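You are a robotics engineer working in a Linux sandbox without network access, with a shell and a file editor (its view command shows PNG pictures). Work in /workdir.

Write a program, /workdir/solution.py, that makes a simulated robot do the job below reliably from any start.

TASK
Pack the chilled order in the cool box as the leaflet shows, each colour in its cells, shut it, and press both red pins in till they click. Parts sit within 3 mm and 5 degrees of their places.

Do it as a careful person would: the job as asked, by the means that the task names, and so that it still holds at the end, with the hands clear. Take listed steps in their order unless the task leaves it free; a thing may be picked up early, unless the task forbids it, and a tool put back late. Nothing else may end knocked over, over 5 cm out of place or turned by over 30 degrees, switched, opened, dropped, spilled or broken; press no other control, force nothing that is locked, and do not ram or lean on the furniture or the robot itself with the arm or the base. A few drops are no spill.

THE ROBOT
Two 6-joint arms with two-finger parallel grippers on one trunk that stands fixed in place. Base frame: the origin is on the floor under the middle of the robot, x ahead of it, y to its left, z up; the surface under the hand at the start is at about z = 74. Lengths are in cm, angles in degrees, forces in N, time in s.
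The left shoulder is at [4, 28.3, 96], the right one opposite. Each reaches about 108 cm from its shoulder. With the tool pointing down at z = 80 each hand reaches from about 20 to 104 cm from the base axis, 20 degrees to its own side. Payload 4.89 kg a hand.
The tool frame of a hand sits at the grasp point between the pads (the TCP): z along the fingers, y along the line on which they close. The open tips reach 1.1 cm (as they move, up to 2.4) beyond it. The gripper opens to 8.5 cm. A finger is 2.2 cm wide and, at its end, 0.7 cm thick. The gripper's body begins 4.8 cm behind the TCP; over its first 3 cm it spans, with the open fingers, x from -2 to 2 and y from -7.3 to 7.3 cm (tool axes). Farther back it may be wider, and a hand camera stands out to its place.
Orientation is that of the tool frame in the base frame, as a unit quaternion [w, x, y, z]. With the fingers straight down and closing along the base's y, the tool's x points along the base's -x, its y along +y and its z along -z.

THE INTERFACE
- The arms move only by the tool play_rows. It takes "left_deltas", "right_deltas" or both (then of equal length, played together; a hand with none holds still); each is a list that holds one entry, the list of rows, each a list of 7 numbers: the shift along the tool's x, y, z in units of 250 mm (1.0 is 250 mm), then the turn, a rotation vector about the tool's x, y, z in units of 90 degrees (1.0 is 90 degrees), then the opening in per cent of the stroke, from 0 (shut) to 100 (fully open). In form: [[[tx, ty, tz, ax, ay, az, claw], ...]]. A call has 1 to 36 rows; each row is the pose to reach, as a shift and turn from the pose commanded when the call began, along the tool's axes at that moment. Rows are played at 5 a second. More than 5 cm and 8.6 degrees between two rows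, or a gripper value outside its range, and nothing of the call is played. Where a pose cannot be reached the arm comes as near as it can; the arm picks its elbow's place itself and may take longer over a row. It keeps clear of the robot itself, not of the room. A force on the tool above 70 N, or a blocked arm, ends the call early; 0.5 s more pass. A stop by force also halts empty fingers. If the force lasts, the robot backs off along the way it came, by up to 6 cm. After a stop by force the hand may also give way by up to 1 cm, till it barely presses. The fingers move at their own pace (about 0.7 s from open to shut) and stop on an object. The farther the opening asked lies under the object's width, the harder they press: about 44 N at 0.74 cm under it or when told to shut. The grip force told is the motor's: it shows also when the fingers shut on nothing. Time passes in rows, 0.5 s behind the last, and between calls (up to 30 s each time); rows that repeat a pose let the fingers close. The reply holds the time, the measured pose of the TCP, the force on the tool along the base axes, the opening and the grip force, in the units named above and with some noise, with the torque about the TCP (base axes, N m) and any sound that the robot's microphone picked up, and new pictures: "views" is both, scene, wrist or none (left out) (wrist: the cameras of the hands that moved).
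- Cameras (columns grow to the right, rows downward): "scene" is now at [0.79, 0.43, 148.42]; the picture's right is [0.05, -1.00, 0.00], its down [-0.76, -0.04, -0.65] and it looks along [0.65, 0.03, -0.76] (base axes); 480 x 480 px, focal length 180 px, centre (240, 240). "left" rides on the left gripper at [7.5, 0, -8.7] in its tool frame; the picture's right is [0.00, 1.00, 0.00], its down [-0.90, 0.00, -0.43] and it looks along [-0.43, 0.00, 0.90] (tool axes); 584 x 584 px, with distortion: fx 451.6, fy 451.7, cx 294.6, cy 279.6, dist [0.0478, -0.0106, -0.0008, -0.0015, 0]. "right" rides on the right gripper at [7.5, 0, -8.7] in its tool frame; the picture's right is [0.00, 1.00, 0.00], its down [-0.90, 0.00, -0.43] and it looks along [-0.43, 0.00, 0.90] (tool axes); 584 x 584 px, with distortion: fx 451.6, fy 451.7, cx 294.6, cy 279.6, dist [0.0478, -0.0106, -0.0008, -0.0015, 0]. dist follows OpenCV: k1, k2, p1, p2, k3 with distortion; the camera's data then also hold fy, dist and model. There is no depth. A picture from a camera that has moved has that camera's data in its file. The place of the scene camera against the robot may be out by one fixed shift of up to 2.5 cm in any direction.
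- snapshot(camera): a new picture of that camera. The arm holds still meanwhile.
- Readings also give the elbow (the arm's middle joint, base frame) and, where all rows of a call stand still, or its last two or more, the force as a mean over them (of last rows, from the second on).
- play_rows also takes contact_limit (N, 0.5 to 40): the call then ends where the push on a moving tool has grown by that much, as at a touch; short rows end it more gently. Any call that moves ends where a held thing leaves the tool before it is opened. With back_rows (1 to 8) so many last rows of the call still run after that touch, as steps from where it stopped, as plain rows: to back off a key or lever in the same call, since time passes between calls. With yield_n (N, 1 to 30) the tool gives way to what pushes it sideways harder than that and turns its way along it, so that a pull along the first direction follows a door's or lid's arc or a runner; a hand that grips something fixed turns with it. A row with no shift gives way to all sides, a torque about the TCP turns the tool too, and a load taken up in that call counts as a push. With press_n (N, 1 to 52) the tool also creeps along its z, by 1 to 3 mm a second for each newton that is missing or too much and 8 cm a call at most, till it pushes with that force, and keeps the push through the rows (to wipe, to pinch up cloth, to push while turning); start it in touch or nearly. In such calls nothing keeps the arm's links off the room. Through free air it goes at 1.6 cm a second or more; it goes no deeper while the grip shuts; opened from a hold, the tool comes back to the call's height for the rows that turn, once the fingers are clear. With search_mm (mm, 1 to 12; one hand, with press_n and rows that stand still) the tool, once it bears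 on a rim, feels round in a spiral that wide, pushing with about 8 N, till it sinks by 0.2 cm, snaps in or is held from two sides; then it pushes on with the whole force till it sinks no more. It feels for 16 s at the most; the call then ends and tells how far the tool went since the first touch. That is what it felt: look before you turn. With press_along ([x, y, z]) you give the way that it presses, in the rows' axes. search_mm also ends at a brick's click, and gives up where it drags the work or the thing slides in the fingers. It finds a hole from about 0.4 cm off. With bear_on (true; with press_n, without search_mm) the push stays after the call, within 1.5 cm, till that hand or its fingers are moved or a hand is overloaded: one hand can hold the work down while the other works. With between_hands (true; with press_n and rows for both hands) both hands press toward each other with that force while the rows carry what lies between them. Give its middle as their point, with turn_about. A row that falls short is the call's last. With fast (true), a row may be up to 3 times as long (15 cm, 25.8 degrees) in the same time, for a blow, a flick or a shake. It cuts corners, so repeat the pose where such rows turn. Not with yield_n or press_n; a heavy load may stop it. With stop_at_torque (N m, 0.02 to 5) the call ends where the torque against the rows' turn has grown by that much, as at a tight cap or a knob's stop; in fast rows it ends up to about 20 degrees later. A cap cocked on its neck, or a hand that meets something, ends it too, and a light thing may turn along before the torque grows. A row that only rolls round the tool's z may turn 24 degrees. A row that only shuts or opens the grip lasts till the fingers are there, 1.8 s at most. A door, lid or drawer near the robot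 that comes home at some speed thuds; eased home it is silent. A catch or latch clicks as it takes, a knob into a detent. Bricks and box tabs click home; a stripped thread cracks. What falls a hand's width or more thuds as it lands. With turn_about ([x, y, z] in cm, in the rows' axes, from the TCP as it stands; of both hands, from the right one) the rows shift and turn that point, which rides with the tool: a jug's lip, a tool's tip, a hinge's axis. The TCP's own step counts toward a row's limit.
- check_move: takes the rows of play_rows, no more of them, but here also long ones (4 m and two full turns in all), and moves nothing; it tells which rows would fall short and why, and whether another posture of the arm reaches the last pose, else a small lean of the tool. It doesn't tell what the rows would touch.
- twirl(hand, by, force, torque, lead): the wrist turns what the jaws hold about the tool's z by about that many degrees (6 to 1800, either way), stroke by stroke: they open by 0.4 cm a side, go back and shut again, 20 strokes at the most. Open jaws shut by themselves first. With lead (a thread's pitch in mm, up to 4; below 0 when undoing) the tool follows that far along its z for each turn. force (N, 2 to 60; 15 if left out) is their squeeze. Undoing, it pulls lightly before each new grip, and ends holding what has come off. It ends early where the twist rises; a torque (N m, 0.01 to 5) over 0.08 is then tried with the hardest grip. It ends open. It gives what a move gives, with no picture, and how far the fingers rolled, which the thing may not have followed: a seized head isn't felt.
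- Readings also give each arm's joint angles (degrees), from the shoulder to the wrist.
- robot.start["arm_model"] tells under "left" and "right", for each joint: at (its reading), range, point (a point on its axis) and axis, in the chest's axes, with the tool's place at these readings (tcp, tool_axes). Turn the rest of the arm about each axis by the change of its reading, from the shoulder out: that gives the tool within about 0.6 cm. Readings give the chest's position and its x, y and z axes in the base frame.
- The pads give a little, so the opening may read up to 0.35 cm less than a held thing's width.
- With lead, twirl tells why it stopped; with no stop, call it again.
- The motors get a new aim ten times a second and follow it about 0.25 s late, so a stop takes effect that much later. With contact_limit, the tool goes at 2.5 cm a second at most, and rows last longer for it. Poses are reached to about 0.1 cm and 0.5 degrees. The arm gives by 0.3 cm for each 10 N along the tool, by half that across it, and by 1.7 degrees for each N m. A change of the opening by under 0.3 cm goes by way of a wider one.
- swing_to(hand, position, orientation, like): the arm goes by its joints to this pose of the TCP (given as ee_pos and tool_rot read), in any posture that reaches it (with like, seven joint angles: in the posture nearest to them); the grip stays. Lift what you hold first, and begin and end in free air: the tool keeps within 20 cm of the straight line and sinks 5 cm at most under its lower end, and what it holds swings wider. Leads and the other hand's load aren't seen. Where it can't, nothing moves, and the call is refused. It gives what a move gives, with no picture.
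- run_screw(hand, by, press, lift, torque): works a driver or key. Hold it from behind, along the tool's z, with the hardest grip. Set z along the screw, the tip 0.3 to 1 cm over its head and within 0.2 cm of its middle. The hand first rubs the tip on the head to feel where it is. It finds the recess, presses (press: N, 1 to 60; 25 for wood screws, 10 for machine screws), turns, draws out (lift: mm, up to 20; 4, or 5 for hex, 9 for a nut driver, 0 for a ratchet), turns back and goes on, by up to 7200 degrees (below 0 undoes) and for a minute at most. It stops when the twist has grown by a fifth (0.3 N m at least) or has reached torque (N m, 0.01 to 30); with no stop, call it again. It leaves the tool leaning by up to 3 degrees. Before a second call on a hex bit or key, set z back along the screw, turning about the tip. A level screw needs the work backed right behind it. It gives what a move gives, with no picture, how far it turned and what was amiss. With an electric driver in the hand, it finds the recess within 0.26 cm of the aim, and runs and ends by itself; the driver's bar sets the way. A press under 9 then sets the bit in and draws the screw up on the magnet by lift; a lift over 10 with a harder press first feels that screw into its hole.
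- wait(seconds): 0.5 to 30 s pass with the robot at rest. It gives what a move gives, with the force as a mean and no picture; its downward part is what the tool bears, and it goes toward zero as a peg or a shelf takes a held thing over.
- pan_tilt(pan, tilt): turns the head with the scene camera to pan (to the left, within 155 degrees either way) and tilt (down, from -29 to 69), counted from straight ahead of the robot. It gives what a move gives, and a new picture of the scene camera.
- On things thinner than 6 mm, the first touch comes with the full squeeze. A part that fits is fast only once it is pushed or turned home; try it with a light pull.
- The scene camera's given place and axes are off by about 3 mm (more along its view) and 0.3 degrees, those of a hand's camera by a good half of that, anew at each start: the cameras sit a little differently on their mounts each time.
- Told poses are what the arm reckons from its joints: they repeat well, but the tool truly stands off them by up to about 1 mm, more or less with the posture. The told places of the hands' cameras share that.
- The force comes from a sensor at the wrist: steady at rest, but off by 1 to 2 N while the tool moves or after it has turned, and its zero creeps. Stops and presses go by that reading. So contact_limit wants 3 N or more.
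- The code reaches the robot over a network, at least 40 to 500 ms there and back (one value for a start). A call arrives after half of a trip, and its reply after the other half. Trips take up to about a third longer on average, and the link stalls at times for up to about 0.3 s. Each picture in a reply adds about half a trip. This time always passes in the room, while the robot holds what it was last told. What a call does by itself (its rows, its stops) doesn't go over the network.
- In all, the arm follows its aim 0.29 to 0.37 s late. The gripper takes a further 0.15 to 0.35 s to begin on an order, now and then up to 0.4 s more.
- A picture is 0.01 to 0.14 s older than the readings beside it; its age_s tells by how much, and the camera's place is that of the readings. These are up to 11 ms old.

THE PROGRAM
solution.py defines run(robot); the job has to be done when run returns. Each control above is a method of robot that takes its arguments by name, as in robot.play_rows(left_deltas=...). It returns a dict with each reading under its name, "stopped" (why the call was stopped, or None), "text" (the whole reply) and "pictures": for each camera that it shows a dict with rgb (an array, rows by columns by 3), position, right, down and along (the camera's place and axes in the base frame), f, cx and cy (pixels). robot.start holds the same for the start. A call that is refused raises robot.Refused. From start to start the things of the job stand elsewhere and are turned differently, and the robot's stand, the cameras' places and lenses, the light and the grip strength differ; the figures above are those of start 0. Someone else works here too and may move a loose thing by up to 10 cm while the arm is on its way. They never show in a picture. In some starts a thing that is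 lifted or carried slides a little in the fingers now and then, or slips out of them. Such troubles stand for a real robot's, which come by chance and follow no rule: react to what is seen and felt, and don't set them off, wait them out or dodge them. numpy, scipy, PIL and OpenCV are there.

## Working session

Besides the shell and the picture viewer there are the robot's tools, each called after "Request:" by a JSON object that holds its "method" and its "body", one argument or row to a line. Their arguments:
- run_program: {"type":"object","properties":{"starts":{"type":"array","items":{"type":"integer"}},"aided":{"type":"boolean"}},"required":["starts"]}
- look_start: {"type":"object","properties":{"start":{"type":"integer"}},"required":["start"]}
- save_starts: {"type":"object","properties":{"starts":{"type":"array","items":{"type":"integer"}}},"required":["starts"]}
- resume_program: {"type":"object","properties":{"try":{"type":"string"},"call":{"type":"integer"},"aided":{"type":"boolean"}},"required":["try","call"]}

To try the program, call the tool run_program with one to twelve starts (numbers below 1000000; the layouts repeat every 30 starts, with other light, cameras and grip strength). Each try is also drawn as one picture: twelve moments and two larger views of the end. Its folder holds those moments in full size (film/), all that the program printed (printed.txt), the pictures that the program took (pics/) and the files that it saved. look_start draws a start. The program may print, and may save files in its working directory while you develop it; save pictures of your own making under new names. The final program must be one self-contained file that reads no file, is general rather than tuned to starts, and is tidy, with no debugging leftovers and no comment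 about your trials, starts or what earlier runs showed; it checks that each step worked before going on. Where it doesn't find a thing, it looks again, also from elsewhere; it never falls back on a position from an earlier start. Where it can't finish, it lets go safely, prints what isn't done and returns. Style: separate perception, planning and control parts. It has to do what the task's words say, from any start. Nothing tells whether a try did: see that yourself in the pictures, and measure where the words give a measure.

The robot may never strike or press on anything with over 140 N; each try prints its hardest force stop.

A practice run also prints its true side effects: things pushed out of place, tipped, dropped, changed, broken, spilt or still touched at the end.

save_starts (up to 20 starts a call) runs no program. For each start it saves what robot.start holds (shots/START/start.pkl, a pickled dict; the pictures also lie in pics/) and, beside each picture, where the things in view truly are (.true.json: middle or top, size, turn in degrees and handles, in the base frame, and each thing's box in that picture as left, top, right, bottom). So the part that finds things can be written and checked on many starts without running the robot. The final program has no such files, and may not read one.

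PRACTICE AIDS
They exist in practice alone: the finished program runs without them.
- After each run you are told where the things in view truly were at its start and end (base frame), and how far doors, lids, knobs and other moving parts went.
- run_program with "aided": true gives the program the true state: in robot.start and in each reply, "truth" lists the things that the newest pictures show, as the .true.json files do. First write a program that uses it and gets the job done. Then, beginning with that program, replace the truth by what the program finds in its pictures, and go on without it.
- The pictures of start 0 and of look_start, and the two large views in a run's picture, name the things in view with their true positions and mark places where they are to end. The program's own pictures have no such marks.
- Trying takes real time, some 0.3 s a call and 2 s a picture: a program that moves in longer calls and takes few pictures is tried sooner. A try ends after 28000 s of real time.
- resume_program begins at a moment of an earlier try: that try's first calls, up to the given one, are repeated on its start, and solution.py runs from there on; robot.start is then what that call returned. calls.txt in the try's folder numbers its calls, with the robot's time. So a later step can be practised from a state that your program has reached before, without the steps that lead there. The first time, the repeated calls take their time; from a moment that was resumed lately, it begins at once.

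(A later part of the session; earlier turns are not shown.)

View /tmp/x.png

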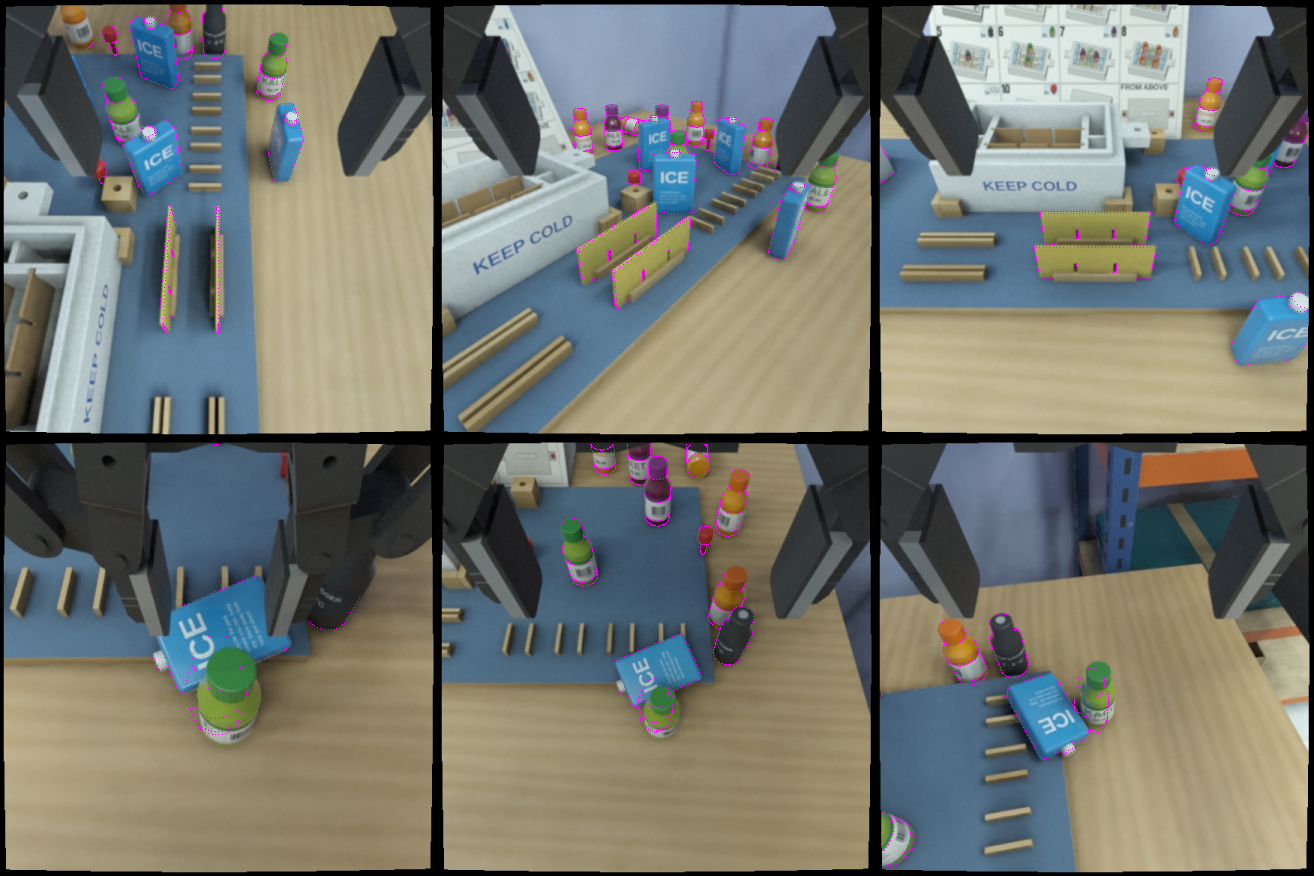

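```bash
cd /workdir && wc -l src/*.py && cat src/10_geometry.py src/20_models.py
```

```text
   252 src/10_geometry.py
   347 src/20_models.py
   502 src/30_perception.py
   441 src/40_planning.py
   142 src/50_control.py
   343 src/60_job.py
  2027 total
"""Packs the chilled order into the cool box as its leaflet shows, shuts it and pins the lid.

Lengths are in cm, angles in degrees, forces in N. A pose is a 4 x 4 matrix. The "station" frame
has its origin on the floor under the middle of the cool box, x away from the robot, y to the left.

The file has five parts: geometry, models, perception, planning and control; the job comes last.
"""
from contextlib import suppress
from dataclasses import dataclass
from functools import cached_property, lru_cache
from itertools import cycle, islice, product, takewhile

import cv2
import numpy as np
from scipy.sparse.csgraph import dijkstra
from scipy.spatial import ConvexHull
from scipy.spatial.transform import Rotation

# ======================================================================================
# Geometry
# ======================================================================================

UP = np.array([0.0, 0.0, 1.0])


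def unit(v):
    return v / np.maximum(np.linalg.norm(v, axis=-1, keepdims=True), 1e-12)


def shift(x=0.0, y=0.0, z=0.0):
    pose = np.eye(4)
    pose[:3, 3] = x, y, z
    return pose


def turn(axis, degrees):
    """The rotation about 'x', 'y' or 'z' as a pose; an array of angles gives an array of poses."""
    angle = np.radians(degrees)
    i, j = {"x": (1, 2), "y": (2, 0), "z": (0, 1)}[axis]
    pose = np.broadcast_to(np.eye(4), np.shape(angle) + (4, 4)).copy()
    pose[..., i, i] = pose[..., j, j] = np.cos(angle)
    pose[..., j, i] = np.sin(angle)
    pose[..., i, j] = -np.sin(angle)
    return pose


def twist(step):
    """The pose that shifts by step[:3] and turns by the rotation vector step[3:] (radians); steps may be stacked."""
    pose = np.broadcast_to(np.eye(4), step.shape[:-1] + (4, 4)).copy()
    pose[..., :3, 3] = step[..., :3]
    pose[..., :3, :3] = Rotation.from_rotvec(step[..., 3:]).as_matrix()
    return pose


def step_of(pose):
    """The inverse of twist."""
    return np.r_[pose[:3, 3], Rotation.from_matrix(pose[:3, :3]).as_rotvec()]


def inverse(pose):
    return np.linalg.inv(pose)


def apply(pose, points):
    """Points (n x 3) carried by one pose or by an array of poses."""
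    return np.asarray(points, float) @ np.swapaxes(pose[..., :3, :3], -1, -2) + pose[..., None, :3, 3]


def moved(pose, offset):
    """The pose shifted along the base axes."""
    return shift(*offset) @ pose


def about(point, motion):
    """The motion carried out about a point instead of the origin."""
    return shift(*point) @ motion @ shift(*-np.asarray(point))


def at_height(pose, z):
    return moved(pose, (z - pose[2, 3]) * UP)


def angle_between(a, b):
    return np.degrees(np.arccos(np.clip(np.sum(unit(a) * unit(b), axis=-1), -1.0, 1.0)))


def straight(start, end, spacing=4.0, turn_spacing=7.0):
    """Evenly spaced poses on the straight way from start (left out) to end."""
    step = step_of(inverse(start) @ end)
    count = int(max(np.linalg.norm(step[:3]) / spacing, np.degrees(np.linalg.norm(step[3:])) / turn_spacing)) + 1
    return np.array([start @ twist(step * k / count) for k in range(1, count + 1)])


class Piece:
    """A convex piece of one colour (tone)."""

    def __init__(self, points, tone):
        points = np.unique(np.round(points, 6), axis=0)
        hull = ConvexHull(points)
        self.tone = tone
        self.corners = points[hull.vertices]
        self.planes = np.unique(hull.equations.round(5) + 0.0, axis=0)
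        self.facets = points[hull.simplices]
        self.normals = normals = hull.equations[:, :3]
        self.edges = np.array([
            [*points[np.delete(simplex, k)], normals[face], normals[other]]
            for face, simplex in enumerate(hull.simplices)
            for k, other in enumerate(hull.neighbors[face])
            if face < other and normals[face] @ normals[other] < 0.9999])

    def distance(self, points):
        """A lower bound on the distance of the points from the piece; below zero inside it."""
        return (points @ self.planes[:, :3].T + self.planes[:, 3]).max(axis=-1)

    def hides(self, points, eye, skin=0.03):
        """Whether the piece lies between each point and the eye."""
        near = points @ self.planes[:, :3].T + self.planes[:, 3] + skin
        slope = self.planes[:, :3] @ eye + self.planes[:, 3] + skin - near
        crossing = -near / np.where(np.abs(slope) < 1e-9, 1e-9, slope)
        enters = np.where(slope <= -1e-9, crossing, 0.0).max(axis=1)
        leaves = np.where(slope > -1e-9, crossing, 1.0).min(axis=1)
        return np.maximum(enters, 0.0) < np.minimum(leaves, 1.0)


def block(xs, ys, zs, tone=None, rounding=0.0):
    """A box between the given bounds, with rounded edges if asked for."""
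    bounds = np.sort([xs, ys, zs], axis=1)
    octant = unit(np.array([d for d in product(range(3), repeat=3) if sum(d) == 2] + [(1, 1, 1)], float))
    points = [bounds.mean(axis=1) + np.array(signs) * (np.ptp(bounds, axis=1) / 2 + rounding * (octant - 1))
              for signs in product((-1, 1), repeat=3)]
    return Piece(np.vstack(points), tone)


def lathe(profile, tone, x=0.0, y=0.0, sides=24):
    """A piece turned about the upright through x, y; the profile lists (radius, height)."""
    angles = np.linspace(0, 2 * np.pi, sides, endpoint=False)
    return Piece([(x + r * np.cos(a), y + r * np.sin(a), z) for r, z in profile for a in angles], tone)


def both(half):
    return -half, half


class Shape:
    """A rigid thing made of convex pieces."""

    def __init__(self, *pieces):
        self.pieces = pieces
        self.corners = np.vstack([piece.corners for piece in pieces])
        self.low, self.high = self.corners.min(axis=0), self.corners.max(axis=0)
        self.middle = (self.low + self.high) / 2
        self.radius = np.linalg.norm(self.corners - self.middle, axis=1).max()

    def distance(self, points):
        return np.min([piece.distance(points) for piece in self.pieces], axis=0)

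    def hides(self, points, eye):
        return np.any([piece.hides(points, eye) for piece in self.pieces], axis=0)

    @cached_property
    def edge_samples(self):
        """Points on the edges, with direction, both face normals, the length stood for and the piece's number."""
        rows = []
        for number, piece in enumerate(self.pieces):
            for a, b, first, second in piece.edges:
                length = np.linalg.norm(b - a)
                count = int(length / 0.35) + 1
                rows += [np.r_[a + (b - a) * (k + 0.5) / count, unit(b - a), first, second, length / count, number]
                         for k in range(count)]
        rows = np.array(rows)
        across = 0.02 * unit(rows[:, 6:9] - rows[:, 9:12])
        seam = np.zeros(len(rows), bool)
        for number, piece in enumerate(self.pieces):
            alike = np.array([other.tone == piece.tone for other in self.pieces])[rows[:, 13].astype(int)]
            covered = np.minimum(piece.distance(rows[:, :3] + across), piece.distance(rows[:, :3] - across)) < -0.005
            seam |= covered & alike & (rows[:, 13] != number)
        return rows[~seam]

    @cached_property
    def patches(self):
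        """The outer surface in equal patches: their places, normals and tones."""
        facets = np.vstack([piece.facets for piece in self.pieces])
        normals = np.vstack([piece.normals for piece in self.pieces])
        tones = np.concatenate([[piece.tone] * len(piece.facets) for piece in self.pieces])
        areas = np.linalg.norm(np.cross(facets[:, 1] - facets[:, 0], facets[:, 2] - facets[:, 0]), axis=1) / 2
        count = 1500
        chance = np.random.default_rng(0)
        chosen = chance.choice(len(facets), count, p=areas / areas.sum())
        places = np.einsum("nk,nkj->nj", chance.dirichlet(np.ones(3), count), facets[chosen])
        outer = np.flatnonzero(self.distance(places + 0.03 * normals[chosen]) > 0.0)
        spread, apart = [], np.full(len(outer), np.inf)
        for _ in range(160):
            spread.append(outer[np.argmax(apart)])
            apart = np.minimum(apart, np.linalg.norm(places[outer] - places[spread[-1]], axis=1))
        return places[spread], normals[chosen][spread], tones[chosen][spread]

    @cached_property
    def skin(self):
        """Well spread points on the surface, for collision checks."""
        points = np.vstack([self.corners, self.edge_samples[:, :3]])
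        _, first = np.unique(np.round(points / max(0.6, self.radius / 7)), axis=0, return_index=True)
        return points[first]


class Body:
    """A shape at a pose."""

    def __init__(self, shape, pose):
        self.shape, self.pose = shape, pose

    @property
    def middle(self):
        return apply(self.pose, [self.shape.middle])[0]

    @property
    def bounds(self):
        corners = apply(self.pose, self.shape.corners)
        return corners.min(axis=0), corners.max(axis=0)

    def distance(self, points, radii=0.0, far=3.0):
        """The gap between the body and each of the balls, counted up to far."""
        local = apply(inverse(self.pose), points)
        radii = np.broadcast_to(radii, len(local))
        gap = np.full(len(local), far)
        near = np.maximum(self.shape.low - local, local - self.shape.high).max(axis=1) < radii + far
        if near.any():
            gap[near] = np.minimum(self.shape.distance(local[near]) - radii[near], far)
        return gap

    def gap(self, other):
        """The gap between two bodies, counted up to 3 cm."""
        return min(a.distance(apply(b.pose, b.shape.skin)).min() for a, b in ((self, other), (other, self)))

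    def off_sight(self, points, eye):
        """How far the lines from the eye to the points pass from the ball around the body."""
        sight, middle = points - eye, self.middle - eye
        reach = np.clip(sight @ middle / np.sum(sight ** 2, axis=1), 0.0, 1.0)
        return np.linalg.norm(reach[:, None] * sight - middle, axis=1) - self.shape.radius

    def may_hide(self, other, eye):
        return self.off_sight(other.middle[None], eye)[0] < other.shape.radius

    def hides(self, points, eye):
        """Whether the body lies between each point and the eye."""
        near = self.off_sight(points, eye) < 0
        hidden = np.zeros(len(points), bool)
        if near.any():
            back = inverse(self.pose)
            hidden[near] = self.shape.hides(apply(back, points[near]), apply(back, [eye])[0])
        return hidden


# ======================================================================================
# Models: the parts, the station, the leaflet's plan and the robot
# ======================================================================================

TABLE_Z, BOARD_Z, FLOOR_Z, LID_Z = 74.0, 75.2, 76.8, 82.8
WALL_Z, RIM_Z, LIP_Z = 81.75, 82.7, 83.5       # of the box's rounded edges, as they look
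TABLE_X, TABLE_Y = (-48.7, 30.0), (-61.5, 57.8)
BOARD_X, BOARD_Y = (-23.1, 10.5), (-43.8, 39.65)
CELL_PITCH, HOLE_Y, LID_EAR = 4.2, 13.8, 1.35
PIN_TRAVEL = 1.0            # from where a pin rests in its hole to where it is pressed home
STRIP_RACKS = {"brown strip": [(-14.0, 8.5), (-19.0, 8.5)], "yellow strip": [(-14.0, -8.0), (-19.0, -8.0)]}
PIN_HOLDERS, HOLDER_Z = [(-7.5, -17.5), (7.5, -17.5)], 78.2


@dataclass(frozen=True, eq=False)
class Grip:
    """A place where the pads may close on a part. The hand may spin about its frame's z and lean against it."""
    frame: np.ndarray
    width: float
    depth: float                # from that place to the fingertips
    spins: tuple = ()           # none listed means any


@dataclass(frozen=True, eq=False)
class Kind:
    """A kind of part. Its frame has the origin under its foot and z along its upright axis."""
    name: str
    tone: str
    shape: Shape
    grips: tuple
    rests: tuple                # the ways it can rest on a level surface, as rotations
    is_round: bool
    entry: float                # how deep it sits in its place
    lean_limit: float = 35.0    # of the hand against its axis while it is put in

    def resting(self, rest, x, y, yaw, surface):
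        """Its pose with its middle over x, y, resting on a surface of that height."""
        pose = turn("z", yaw) @ rest
        middle = apply(pose, [self.shape.middle])[0]
        return moved(pose, (x - middle[0], y - middle[1], surface - apply(pose, self.shape.corners)[:, 2].min()))


UPRIGHT, ON_SIDE, ON_EDGE = np.eye(4), turn("y", 90), turn("x", 90)


def grips(width, *places, spins=()):
    """Grips on a part's upright axis, each given by its height and depth."""
    return tuple(Grip(shift(z=height), width, depth, spins) for height, depth in places)


def juice_bottle(name, tone):
    shape = Shape(lathe([(1.52, 0.0), (1.78, 0.3), (1.78, 1.15)], tone),
                  lathe([(1.79, 1.15), (1.79, 4.25)], "white"),
                  lathe([(1.78, 4.25), (1.78, 5.45), (1.35, 6.35), (0.85, 7.2)], tone),
                  lathe([(1.2, 7.2), (1.2, 8.7), (1.1, 8.8)], tone))
    holds = grips(2.4, (8.0, 0.85)) + grips(3.56, (4.6, 1.0), (1.8, 1.0))
    return Kind(name, tone, shape, holds, (UPRIGHT, ON_SIDE), True, 5.0)


def grid_strip(name, tone, length, slots):
    """A strip along x, with two slots between the given heights. Lying flat, it is held by its edges at one end."""
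    half, cut = length / 2, CELL_PITCH / 2
    web = (0.0, slots[0]) if slots[0] > 0 else (slots[1], 5.0)
    teeth = [(-half, -cut - 0.18), both(cut - 0.18), (cut + 0.18, half)]
    shape = Shape(block(both(half), both(0.15), web, tone), *[block(xs, both(0.15), slots, tone) for xs in teeth])
    by_edges = tuple(Grip(shift(x, 0.0, 2.5) @ ON_SIDE, 5.0, depth, (90, 270))
                     for depth in (0.6, 0.07) for x in both(half - 0.5))
    return Kind(name, tone, shape, grips(0.3, (4.1, 0.9), spins=(0, 180)) + by_edges, (UPRIGHT, ON_EDGE), False, 5.0, 20.0)


def hole(x, y, z):
    return lathe([(0.45, z - 0.02), (0.45, z)], "hole", x, y, sides=16)


def ears(zs):
    """The two ears of the box or the lid, with their holes."""
    return [piece for side in (-1, 1) for piece in (block(both(2.0), (side * 11.6, side * 15.3), zs, "white"),
                                                    hole(0.0, side * HOLE_Y, zs[1]))]


CARROT = juice_bottle("carrot juice", "orange")
KALE = juice_bottle("kale juice", "green")
BEET = juice_bottle("beet juice", "purple")
LOGGER = Kind("temperature logger", "dark",
              Shape(lathe([(1.42, 0.0), (1.73, 0.3), (1.73, 5.8), (1.19, 6.6)], "dark"),
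                    lathe([(1.19, 6.6), (1.19, 8.4), (1.0, 8.6)], "dark")),
              grips(2.4, (7.8, 0.85)) + grips(3.46, (4.6, 1.0), (1.8, 1.0)), (UPRIGHT, ON_SIDE), True, 5.0)
ICE = Kind("ice block", "ice",
           Shape(block(both(1.05), both(2.8), (0.0, 8.4), "ice", rounding=0.42),
                 lathe([(0.68, 8.4), (0.68, 9.05)], "white", sides=16)),
           grips(2.1, (7.55, 0.7), (6.6, 1.2), spins=(90, 270)) + grips(5.6, (6.6, 0.7), (6.6, 0.3), spins=(0, 180))
           + grips(2.1, (2.0, 1.2), spins=(90, 270)) + grips(5.6, (2.0, 0.6), spins=(0, 180)),
           (UPRIGHT, ON_SIDE, ON_EDGE), False, 6.75, 25.0)
BROWN = grid_strip("brown strip", "brown", 13.25, (2.5, 5.0))
YELLOW = grid_strip("yellow strip", "yellow", 12.15, (0.0, 2.5))
STRIPS = (BROWN, YELLOW)
LID = Kind("lid", "white",
           Shape(block(both(8.33), both(11.62), (0.0, 5.03), "white"),
                 block(both(1.17), both(4.97), (5.03, 7.0), "white"), *ears((0.0, LID_EAR))),
           grips(2.4, (6.3, 0.9), spins=(90, 270)), (UPRIGHT,), False, 3.2, 20.0)
PIN = Kind("pin", "red",
           Shape(lathe([(0.23, 0.0), (0.4, 0.45), (0.4, 2.6)], "red", sides=16),
                 lathe([(1.0, 2.6), (1.0, 3.9), (0.9, 4.0)], "red")),
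           grips(2.0, (3.2, 0.8), (3.3, 0.55), (3.5, 0.3), (4.0, 0.75)), (UPRIGHT, ON_SIDE), True, 2.6, 55.0)


def cell(row, column):
    return shift(row * CELL_PITCH, column * CELL_PITCH, FLOOR_Z)


# The leaflet's steps in their order: a kind of part and its places in the station frame.
LEAFLET = [
    (BROWN, [cell(side / 2, 0) @ turn("z", 90) for side in (1, -1)]),
    (YELLOW, [cell(0, side / 2) for side in (1, -1)]),
    (ICE, [shift(x, y, FLOOR_Z) @ turn("z", 90) for y in (8.3, -8.3) for x in (3.23, -3.23)]),
    (LOGGER, [cell(0, 0)]),
    (KALE, [cell(1, 0), cell(-1, 0)]),
    (BEET, [cell(0, 1), cell(0, -1)]),
    (CARROT, [cell(row, column) for row in (1, -1) for column in (1, -1)]),
    (LID, [shift(0, 0, LID_Z)]),
    (PIN, [shift(0, side * HOLE_Y, LID_Z + LID_EAR - PIN.entry + PIN_TRAVEL) for side in (-1, 1)]),
]

# The racks and holders in which the parts stand that cannot safely stand by themselves.
SOCKETS = {kind: [shift(x, y, BOARD_Z) @ turn("z", 90) for x, y in STRIP_RACKS[kind.name]] for kind in STRIPS}
SOCKETS[PIN] = [shift(x, y, HOLDER_Z - PIN.entry) for x, y in PIN_HOLDERS]


def cool_box():
    pieces = [block(both(8.33), both(11.62), (BOARD_Z, FLOOR_Z), "white"), *ears((RIM_Z - 1.4, RIM_Z))]
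    for s in (-1, 1):
        pieces += [block((s * 6.17, s * 8.33), both(11.62), (BOARD_Z, RIM_Z), "white"),
                   block(both(8.33), (s * 9.45, s * 11.62), (BOARD_Z, RIM_Z), "white"),
                   block((s * 6.17, s * 6.93), both(10.2), (RIM_Z, LIP_Z), "white"),
                   block(both(6.93), (s * 9.45, s * 10.2), (RIM_Z, LIP_Z), "white"),
                   block(both(6.17), (s * 6.67, s * 7.15), (FLOOR_Z, WALL_Z), "white"),
                   block(both(0.3), (s * 7.15, s * 9.45), (FLOOR_Z, WALL_Z), "white")]
        pieces += [block(xs, (s * 6.15, s * 6.67), (FLOOR_Z, WALL_Z), "white")
                   for xs in ((-6.17, -2.28), both(1.92), (2.28, 6.17))]
    return Shape(*pieces)


def fittings():
    """The wooden things on the board: strip racks, ice racks, pin holders and the box's corner blocks."""
    shapes = [Shape(*[block((x + s * 0.2, x + s * 0.8), (y - 4.4, y + 4.4), (BOARD_Z, 76.3), "wood") for s in (-1, 1)])
              for places in STRIP_RACKS.values() for x, y in places]
    shapes.append(Shape(*[block((-19.42, -15.58), (y - 0.24, y + 0.24), (BOARD_Z, 76.3), "wood")
                          for first in (-19.14, -25.35, -31.56, -37.77) for y in (first, first - 2.67)]))
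    shapes += [Shape(block((x - 1.6, x + 1.6), (y - 1.6, y + 1.6), (BOARD_Z, HOLDER_Z), "wood"), hole(x, y, HOLDER_Z))
               for x, y in PIN_HOLDERS]
    shapes += [Shape(block((a * 8.4, a * 9.4), (b * 9.0, b * 12.7), (BOARD_Z, 77.2), "wood"),
                     block((a * 5.7, a * 9.4), (b * 11.7, b * 12.7), (BOARD_Z, 77.2), "wood"))
               for a, b in product((-1, 1), repeat=2)]
    return shapes


BOX = cool_box()
TABLE = Shape(block((TABLE_X[0], TABLE_X[1] + 10), (TABLE_Y[0], 150.0), (60.0, TABLE_Z), "wood"))
BOARD = Shape(block(BOARD_X, BOARD_Y, (TABLE_Z, BOARD_Z), "mat"))
LEAFLET_STAND = Shape(Piece([(x, y, z) for y in (-22.8, 19.2) for x, z in ((11.2, 74.0), (25.8, 100.6), (30.0, 74.0))],
                            "white"))
ROOM = [Shape(block((-160.0, -33.0), (-110.0, -63.8), (0.0, 200.0))),       # storage rack
        Shape(block((32.0, 60.0), (-110.0, 150.0), (0.0, 200.0))),          # back wall
        Shape(block((-160.0, 60.0), (-130.0, -100.0), (0.0, 200.0))),       # side wall
        Shape(block((-10.0, 60.0), (-70.0, 150.0), (144.0, 200.0)))]        # wall shelf
FITTINGS = fittings()
ON_TABLE = [BOX, LEAFLET_STAND, *FITTINGS]
LID_HOLES = [Shape(hole(0.0, side * HOLE_Y, LID_Z + LID_EAR)) for side in (-1, 1)]
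CLUTTER = Shape(block(TABLE_X, TABLE_Y, (TABLE_Z, 85.0)))                   # where loose things may be

SIDES = {"left": 1, "right": -1}
UPPER_ARM, FOREARM, ARM_OFFSET, WRIST_LINK, HAND_LINK = 42.5, 39.2, 13.4, 10.0, 24.2
JOINT_LOW = np.array([-100.0, -60.0, 14.0, -50.0, 22.0, -168.0])
JOINT_HIGH = np.array([100.0, 100.0, 152.0, 260.0, 158.0, 168.0])
STROKE = 8.5
POINTING_DOWN = turn("y", 180)
CAMERA_MOUNT = shift(7.5, 0.0, -8.7) @ turn("y", -25.4) @ turn("z", 90)
TRUNK = Body(Shape(block((-20.0, 22.0), both(55.0), (0.0, 82.0)), block(both(8.0), both(7.0), (0.0, 160.0))), np.eye(4))


def shoulder(side):
    return np.array([6.0, 42.0 * SIDES[side], 96.0])


def arm_frames(side, joints):
    """The frames at the shoulder, elbow, first wrist joint and tool, for joint angles (... x 6)."""
    s, q = SIDES[side], np.moveaxis(np.asarray(joints, float), -1, 0)
    upper = shift(*shoulder(side)) @ turn("z", -s * q[0]) @ turn("y", q[1])
    elbow = upper @ shift(z=UPPER_ARM) @ turn("y", q[2])
    wrist = elbow @ shift(0, -s * ARM_OFFSET, FOREARM) @ turn("y", -q[3])
    tool = (wrist @ shift(WRIST_LINK) @ turn("x", s * q[4]) @ turn("y", q[5]) @ turn("x", s * 90) @ turn("z", 180)
            @ shift(z=HAND_LINK))
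    return upper, elbow, wrist, tool


def arm_joints(side, tool):
    """The joint angles, elbow up, for tool poses (... x 4 x 4); NaN where the arm cannot take the pose."""
    s, along = SIDES[side], tool[..., :3, 2]
    centre = tool[..., :3, 3] - HAND_LINK * along - shoulder(side)
    with np.errstate(invalid="ignore"):
        pan = (np.arctan2(centre[..., 1], centre[..., 0])
               + s * np.arcsin(ARM_OFFSET / np.hypot(centre[..., 0], centre[..., 1])))
        ahead = np.stack([np.cos(pan), np.sin(pan), 0 * pan], axis=-1)
        across = np.cross(UP, ahead)
        link = unit(np.cross(along, across))
        wrist = centre - WRIST_LINK * link
        out, high = np.sum(wrist * ahead, axis=-1), wrist[..., 2]
        bend = np.arccos((out ** 2 + high ** 2 - UPPER_ARM ** 2 - FOREARM ** 2) / (2 * UPPER_ARM * FOREARM))
        lift = np.arctan2(out, high) - np.arctan2(FOREARM * np.sin(bend), UPPER_ARM + FOREARM * np.cos(bend))
        pitch = lift + bend + np.arctan2(link[..., 2], np.sum(link * ahead, axis=-1))
        sway = np.arccos(-s * np.sum(along * across, axis=-1))
        roll = -s * np.arctan2(np.sum(link * tool[..., :3, 1], axis=-1), -np.sum(link * tool[..., :3, 0], axis=-1))
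        joints = np.degrees(np.stack([-s * pan, lift, bend, pitch, sway, roll], axis=-1))
        possible = np.all((joints >= JOINT_LOW) & (joints <= JOINT_HIGH), axis=-1)
    return np.where(possible[..., None], joints, np.nan)


def fingertip(opening):
    """How far the fingertips reach beyond the TCP."""
    return float(np.interp(opening, [0.0, 1.2, 2.4, 4.0, 5.6, 7.0, 8.5], [2.39, 2.42, 2.38, 2.23, 1.96, 1.6, 1.07]))


@lru_cache(maxsize=None)
def hand_balls(opening):
    """Balls (x, y, z, radius) in the tool frame that fill the gripper, with its camera."""
    half, tip = opening / 2, fingertip(opening)
    knuckle, heel = np.array([half + 0.9, tip - 4.4]), np.array([half + 2.5, tip - 4.9])
    crank = np.array([5.4 + opening * 0.13, -6.4 - opening * 0.3])
    finger = [(x, half + y, tip, 0.0) for x in (-1.1, 0.0, 1.1) for y in (0.0, 0.7)]
    finger += [(x, half + 0.35, tip - z, 0.35) for x in (-0.78, 0.0, 0.78) for z in (0.35, 1.0, 1.7, 2.4, 3.2)]
    finger += [(x, half + 0.95, tip - z, 0.35) for x in (-0.35, 0.35) for z in (1.05, 1.8, 2.6, 3.3)]
    finger += [(x, *(knuckle + k * ((1.3, -6.8) - knuckle)), 0.85) for x in (-1.2, 0.0, 1.2) for k in (0, 0.3, 0.6)]
    finger += [(x, *(heel + k * (crank - heel)), 0.95) for x in (-0.6, 0.6) for k in (0, 0.25, 0.5, 0.75, 1)]
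    body = [(0.0, y, -6.9, 2.2) for y in (-2.2, 0.0, 2.2)] + [(0.0, 0.0, -z, 4.4) for z in (12, 15, 18)]
    body += [(-4.3, y, -z, 1.9) for y in (-0.8, 0.8) for z in (8.4, 10.3)]
    camera = [(5.3, 0.0, -11.0, 1.5)] + [(8.1, y, -9.2, 2.3) for y in (-1.0, 1.0)]
    return np.array(finger + [(x, -y, z, r) for x, y, z, r in finger] + body + camera)


def link_balls(side, joints):
    """Centres (... x n x 3) and radii of balls that fill the arm's links with a margin; the wrist comes first."""
    s = SIDES[side]
    upper, elbow, wrist, tool = arm_frames(side, joints)
    groups = [(tool, [(0, 0, -z) for z in (21, 24, 27)], 5.0),
              (wrist, [(x, 0, 0) for x in (-2, 2, 6)] + [(0, s * y, 0) for y in (4, 8, 12, 15)], 5.0),
              (elbow, [(0, -s * 0.7, z) for z in np.linspace(8, FOREARM, 11)], 5.0),
              (upper, [(0, -s * y, UPPER_ARM) for y in (0, 7, 14)], 7.0),
              (upper, [(0, -s * 13.8, z) for z in np.linspace(0, 36, 7)], 6.5)]
    return (np.concatenate([apply(frame, centres) for frame, centres, _ in groups], axis=-2),
            np.concatenate([np.full(len(centres), radius) for _, centres, radius in groups]))


class Part(Body):
    """A part of the order, where it was last seen."""

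    def __init__(self, kind, pose):
        super().__init__(kind.shape, pose)
        self.kind = kind
        self.place = None       # the number of the leaflet's place that it has been packed into

    @property
    def packed(self):
        return self.place is not None

    @property
    def tilt(self):
        return angle_between(self.pose[:3, 2], UP)

    @property
    def is_askew(self):
        """Whether it neither stands nor lies level."""
        if self.kind.is_round:
            return 2.0 < self.tilt % 90.0 < 88.0
        return angle_between(np.abs(self.pose[2, :3]), np.eye(3)).min() > 2.0


class Scene:
    """What is known of the workplace: where the station is, and the parts found so far."""

    def __init__(self, station, parts=()):
        self.station = station
        self.parts = list(parts)

    def without(self, parts):
        return Scene(self.station, [part for part in self.parts if part not in parts])

    def bodies(self, shapes):
        return [Body(shape, self.station) for shape in shapes]

    def obstacles(self, without=None):
        return [TRUNK, *self.bodies([TABLE, BOARD, *ON_TABLE, *ROOM]), *(p for p in self.parts if p is not without)]

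    def screens(self, without=None):
        return [body for body in self.bodies(ON_TABLE) + self.parts if body is not without]

    def landmark(self, kind, pose):
        """The box, hole or rack into which a part goes to take this pose; None if it goes onto the table."""
        if self.at_box(pose) and kind is not PIN:
            return Body(BOX, self.station)
        sockets = self.bodies(FITTINGS + LID_HOLES) if kind in SOCKETS else []
        return next((body for body in sockets if np.linalg.norm(body.middle - pose[:3, 3]) < 2.0), None)

    def next_kind(self):
        """The kind of part that the leaflet asks for next; None when all are packed."""
        return next((kind for kind, _ in LEAFLET if self.open_places(kind)), None)

    def missing(self, kind):
        return len(dict(LEAFLET)[kind]) - sum(part.kind is kind for part in self.parts)

    def loose(self, kind):
        return [part for part in self.parts if part.kind is kind and not part.packed]

    def open_places(self, kind):
        """The leaflet's places for the kind that are still empty, by their numbers."""
        filled = [part.place for part in self.parts if part.kind is kind]
        return {number: self.station @ pose for number, pose in enumerate(dict(LEAFLET)[kind]) if number not in filled}

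    def local(self, points):
        return apply(inverse(self.station), points)

    def spread(self, xs, ys, z, count=25):
        """Points all over a level rectangle of the station."""
        return apply(self.station, list(product(np.linspace(*xs, count), np.linspace(*ys, count), [z])))

    def at_box(self, pose):
        """Whether a part at this pose is in or on the box."""
        x, y, z = self.local([pose[:3, 3]])[0]
        return abs(x) < BOX.high[0] and abs(y) < (BOX.high[1] if z > 80.0 else 11.6) and z > FLOOR_Z - 0.3

    def on_table(self, point):
        x, y, _ = self.local([point])[0]
        return TABLE_X[0] < x < TABLE_X[1] and TABLE_Y[0] < y < TABLE_Y[1]

    def off_board(self, points):
        """How far the points lie outside the board, seen from above; below zero over it."""
        x, y, _ = self.local(points).T
        return np.max([BOARD_X[0] - x, x - BOARD_X[1], BOARD_Y[0] - y, y - BOARD_Y[1]], axis=0)

    def surface(self, point):
        """The height of the board or the table under a point."""
        return BOARD_Z if self.off_board([point])[0] < 0 else TABLE_Z

    def may_bear(self, points, surface):
        """Whether things roughly over these points could rest on a surface of that height."""
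        return self.off_board(points) * (1 if surface == BOARD_Z else -1) < 1.5
```

```bash
cd /workdir && cat src/50_control.py
```

```text
# ======================================================================================
# Control: one arm with its gripper and camera
# ======================================================================================

MOST_ROWS = 36
TOUCH, FIRM = 5.0, 11.0             # pushes that end a descent and that seat a part
LEVELLING, CLICK_PUSH = 14.0, 38.0  # pushes that square a strip in the fingers and that press a pin home
SEATED = 0.6                        # how much higher than reckoned a part may rest and yet be down


class Arm:
    """Moves one arm and keeps its latest readings."""

    def __init__(self, robot, side):
        self.robot, self.side = robot, side
        self.opening = STROKE   # as asked for
        self.load = None
        self.camera = Camera()
        self.read(robot.start)

    @property
    def spread(self):
        """How far apart the fingers are, or soon will be."""
        return self.opening if self.load is None else self.load.grip.width

    def read(self, reply):
        w, x, y, z = reply[f"{self.side}_tool_rot"]
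        self.tool = shift(*reply[f"{self.side}_ee_pos"])
        self.tool[:3, :3] = Rotation.from_quat([x, y, z, w]).as_matrix()
        self.joints = np.delete(reply[f"{self.side}_joint angles"], 2)
        self.force = np.array(reply[f"{self.side}_contact_force"])
        self.width = reply[f"{self.side}_grip_width"]
        self.reply = reply

    def play(self, poses, look=False, **options):
        """Plays the tool poses as rows. Returns whether a touch that was asked for ended them."""
        batches = np.array_split(poses, -(-len(poses) // MOST_ROWS))
        for batch in batches:
            steps = [step_of(inverse(self.tool) @ pose) for pose in batch]
            rows = [[*map(float, step[:3] / 25), *map(float, step[3:] / (np.pi / 2)), 100 * self.opening / STROKE]
                    for step in steps]
            if look and batch is batches[-1]:
                options["views"] = "wrist"
            try:
                self.read(self.robot.play_rows(**{f"{self.side}_deltas": [rows]}, **options))
            except self.robot.Refused as refusal:
                raise Trouble(f"the {self.side} arm refused to move: {refusal}")
            if self.load is not None and self.width < self.load.grip.width / 2:
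                name, self.load = self.load.kind.name, None
                raise Trouble(f"the {name} slipped out of the fingers")
            stopped = self.reply["stopped"]
            if stopped and ("as much as was asked" in stopped or "search_mm" in options):
                return True
            if stopped:
                raise Trouble(f"the {self.side} arm stopped: {stopped}")
        return False

    def follow(self, poses, look=False):
        """Plays poses that lead through free air."""
        self.play([*poses, *[poses[-1]] * (1 + look)], look)
        if np.linalg.norm(self.tool[:3, 3] - poses[-1][:3, 3]) > 1.0:
            raise Trouble(f"the {self.side} arm fell short")

    def glide(self, *corners, spacing=2.0, look=False):
        """Goes straight from corner to corner."""
        self.follow(np.vstack([straight(a, b, spacing) for a, b in zip((self.tool, *corners), corners)]), look)

    def feel(self, start, end, spacing, limit=TOUCH):
        """Goes slowly along a line. Returns whether the tool touched something on the way."""
        return self.play([*straight(self.tool, start), *straight(start, end, spacing)], contact_limit=limit)

    def sink(self, height, limit, spacing=0.25):
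        """Goes straight down toward a height. Returns whether the tool touched something on the way."""
        return self.feel(self.tool, at_height(self.tool, height), spacing, limit)

    def set_fingers(self, opening):
        self.opening = opening
        self.play([self.tool] * 3)

    def grip(self, load):
        """Shuts the fingers on a part. If they miss it, they open again."""
        opening = self.opening
        self.set_fingers(0.0)
        if not max(load.grip.width - 0.6, load.grip.width / 2) < self.width < load.grip.width + 0.3:
            self.set_fingers(opening)
            raise Trouble(f"the fingers did not close on the {load.kind.name}")
        self.load = load

    def release(self, opening):
        self.load = None
        self.set_fingers(opening)

    def back_off(self, distance):
        self.glide(self.tool @ shift(z=-distance))

    def view(self):
        """The picture that came with the last move, or else a new one."""
        pictures = self.reply.pop("pictures", None) or {}
        if self.side not in pictures:
            pictures = self.robot.snapshot(camera=self.side)["pictures"]
        return View(pictures[self.side], self.camera, self.tool, self.width)

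    def push(self, height):
        """Presses straight down toward a height and lets up again. Returns how low the tool got and what was heard."""
        self.sink(height, CLICK_PUSH, 0.15)
        lowest, heard = self.tool[2, 3], self.reply.get("heard") or ""
        self.play(straight(self.tool, moved(self.tool, STANDOFF * UP), 1.0))
        return lowest, heard

    def insert(self, tool, firmly):
        """Lowers the load into its place, feeling around for it if need be. Returns whether it went down."""
        height = tool[2, 3]
        self.feel(at_height(tool, self.tool[2, 3]), at_height(tool, height - 0.9), 0.25)
        if self.tool[2, 3] > height + SEATED:
            self.sink(height - 0.9, FIRM)
        if self.tool[2, 3] > height + SEATED:
            self.play([self.tool] * 3, press_n=FIRM, search_mm=3.0, press_along=(-UP @ self.tool[:3, :3]).tolist())
        elif firmly:
            self.sink(self.tool[2, 3] - 0.8, FIRM)
        return abs(self.tool[2, 3] - height) < SEATED

    def thread(self, tool):
        """Works a strip into the grooves at its ends. Returns whether it went down.

        It is first pressed onto the walls beside them, which squares it in the fingers and tells its height."""
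        in_hand, depth = self.load.in_hand, WALL_Z - FLOOR_Z
        beside = tool @ in_hand @ shift(0.0, 1.0, depth) @ inverse(in_hand)
        self.glide(moved(beside, 1.5 * UP))
        self.sink(beside[2, 3] - 1.5, LEVELLING, 0.15)
        higher = self.tool[2, 3] - beside[2, 3] - 0.05
        if abs(higher) > 1.0:
            return False
        tool = moved(tool, higher * UP)
        way = tool @ in_hand @ shift(z=depth) @ threading(self.load.kind.shape.high[0]) @ inverse(in_hand)
        self.glide(moved(self.tool, 0.9 * UP), moved(way[0], 0.6 * UP))
        self.play(way)
        if self.force[2] > LEVELLING or self.sink(tool[2, 3] + depth - 1.8, TOUCH, 0.15):
            return False
        self.sink(tool[2, 3] - 0.9, FIRM)
        return abs(self.tool[2, 3] - tool[2, 3]) < SEATED
```

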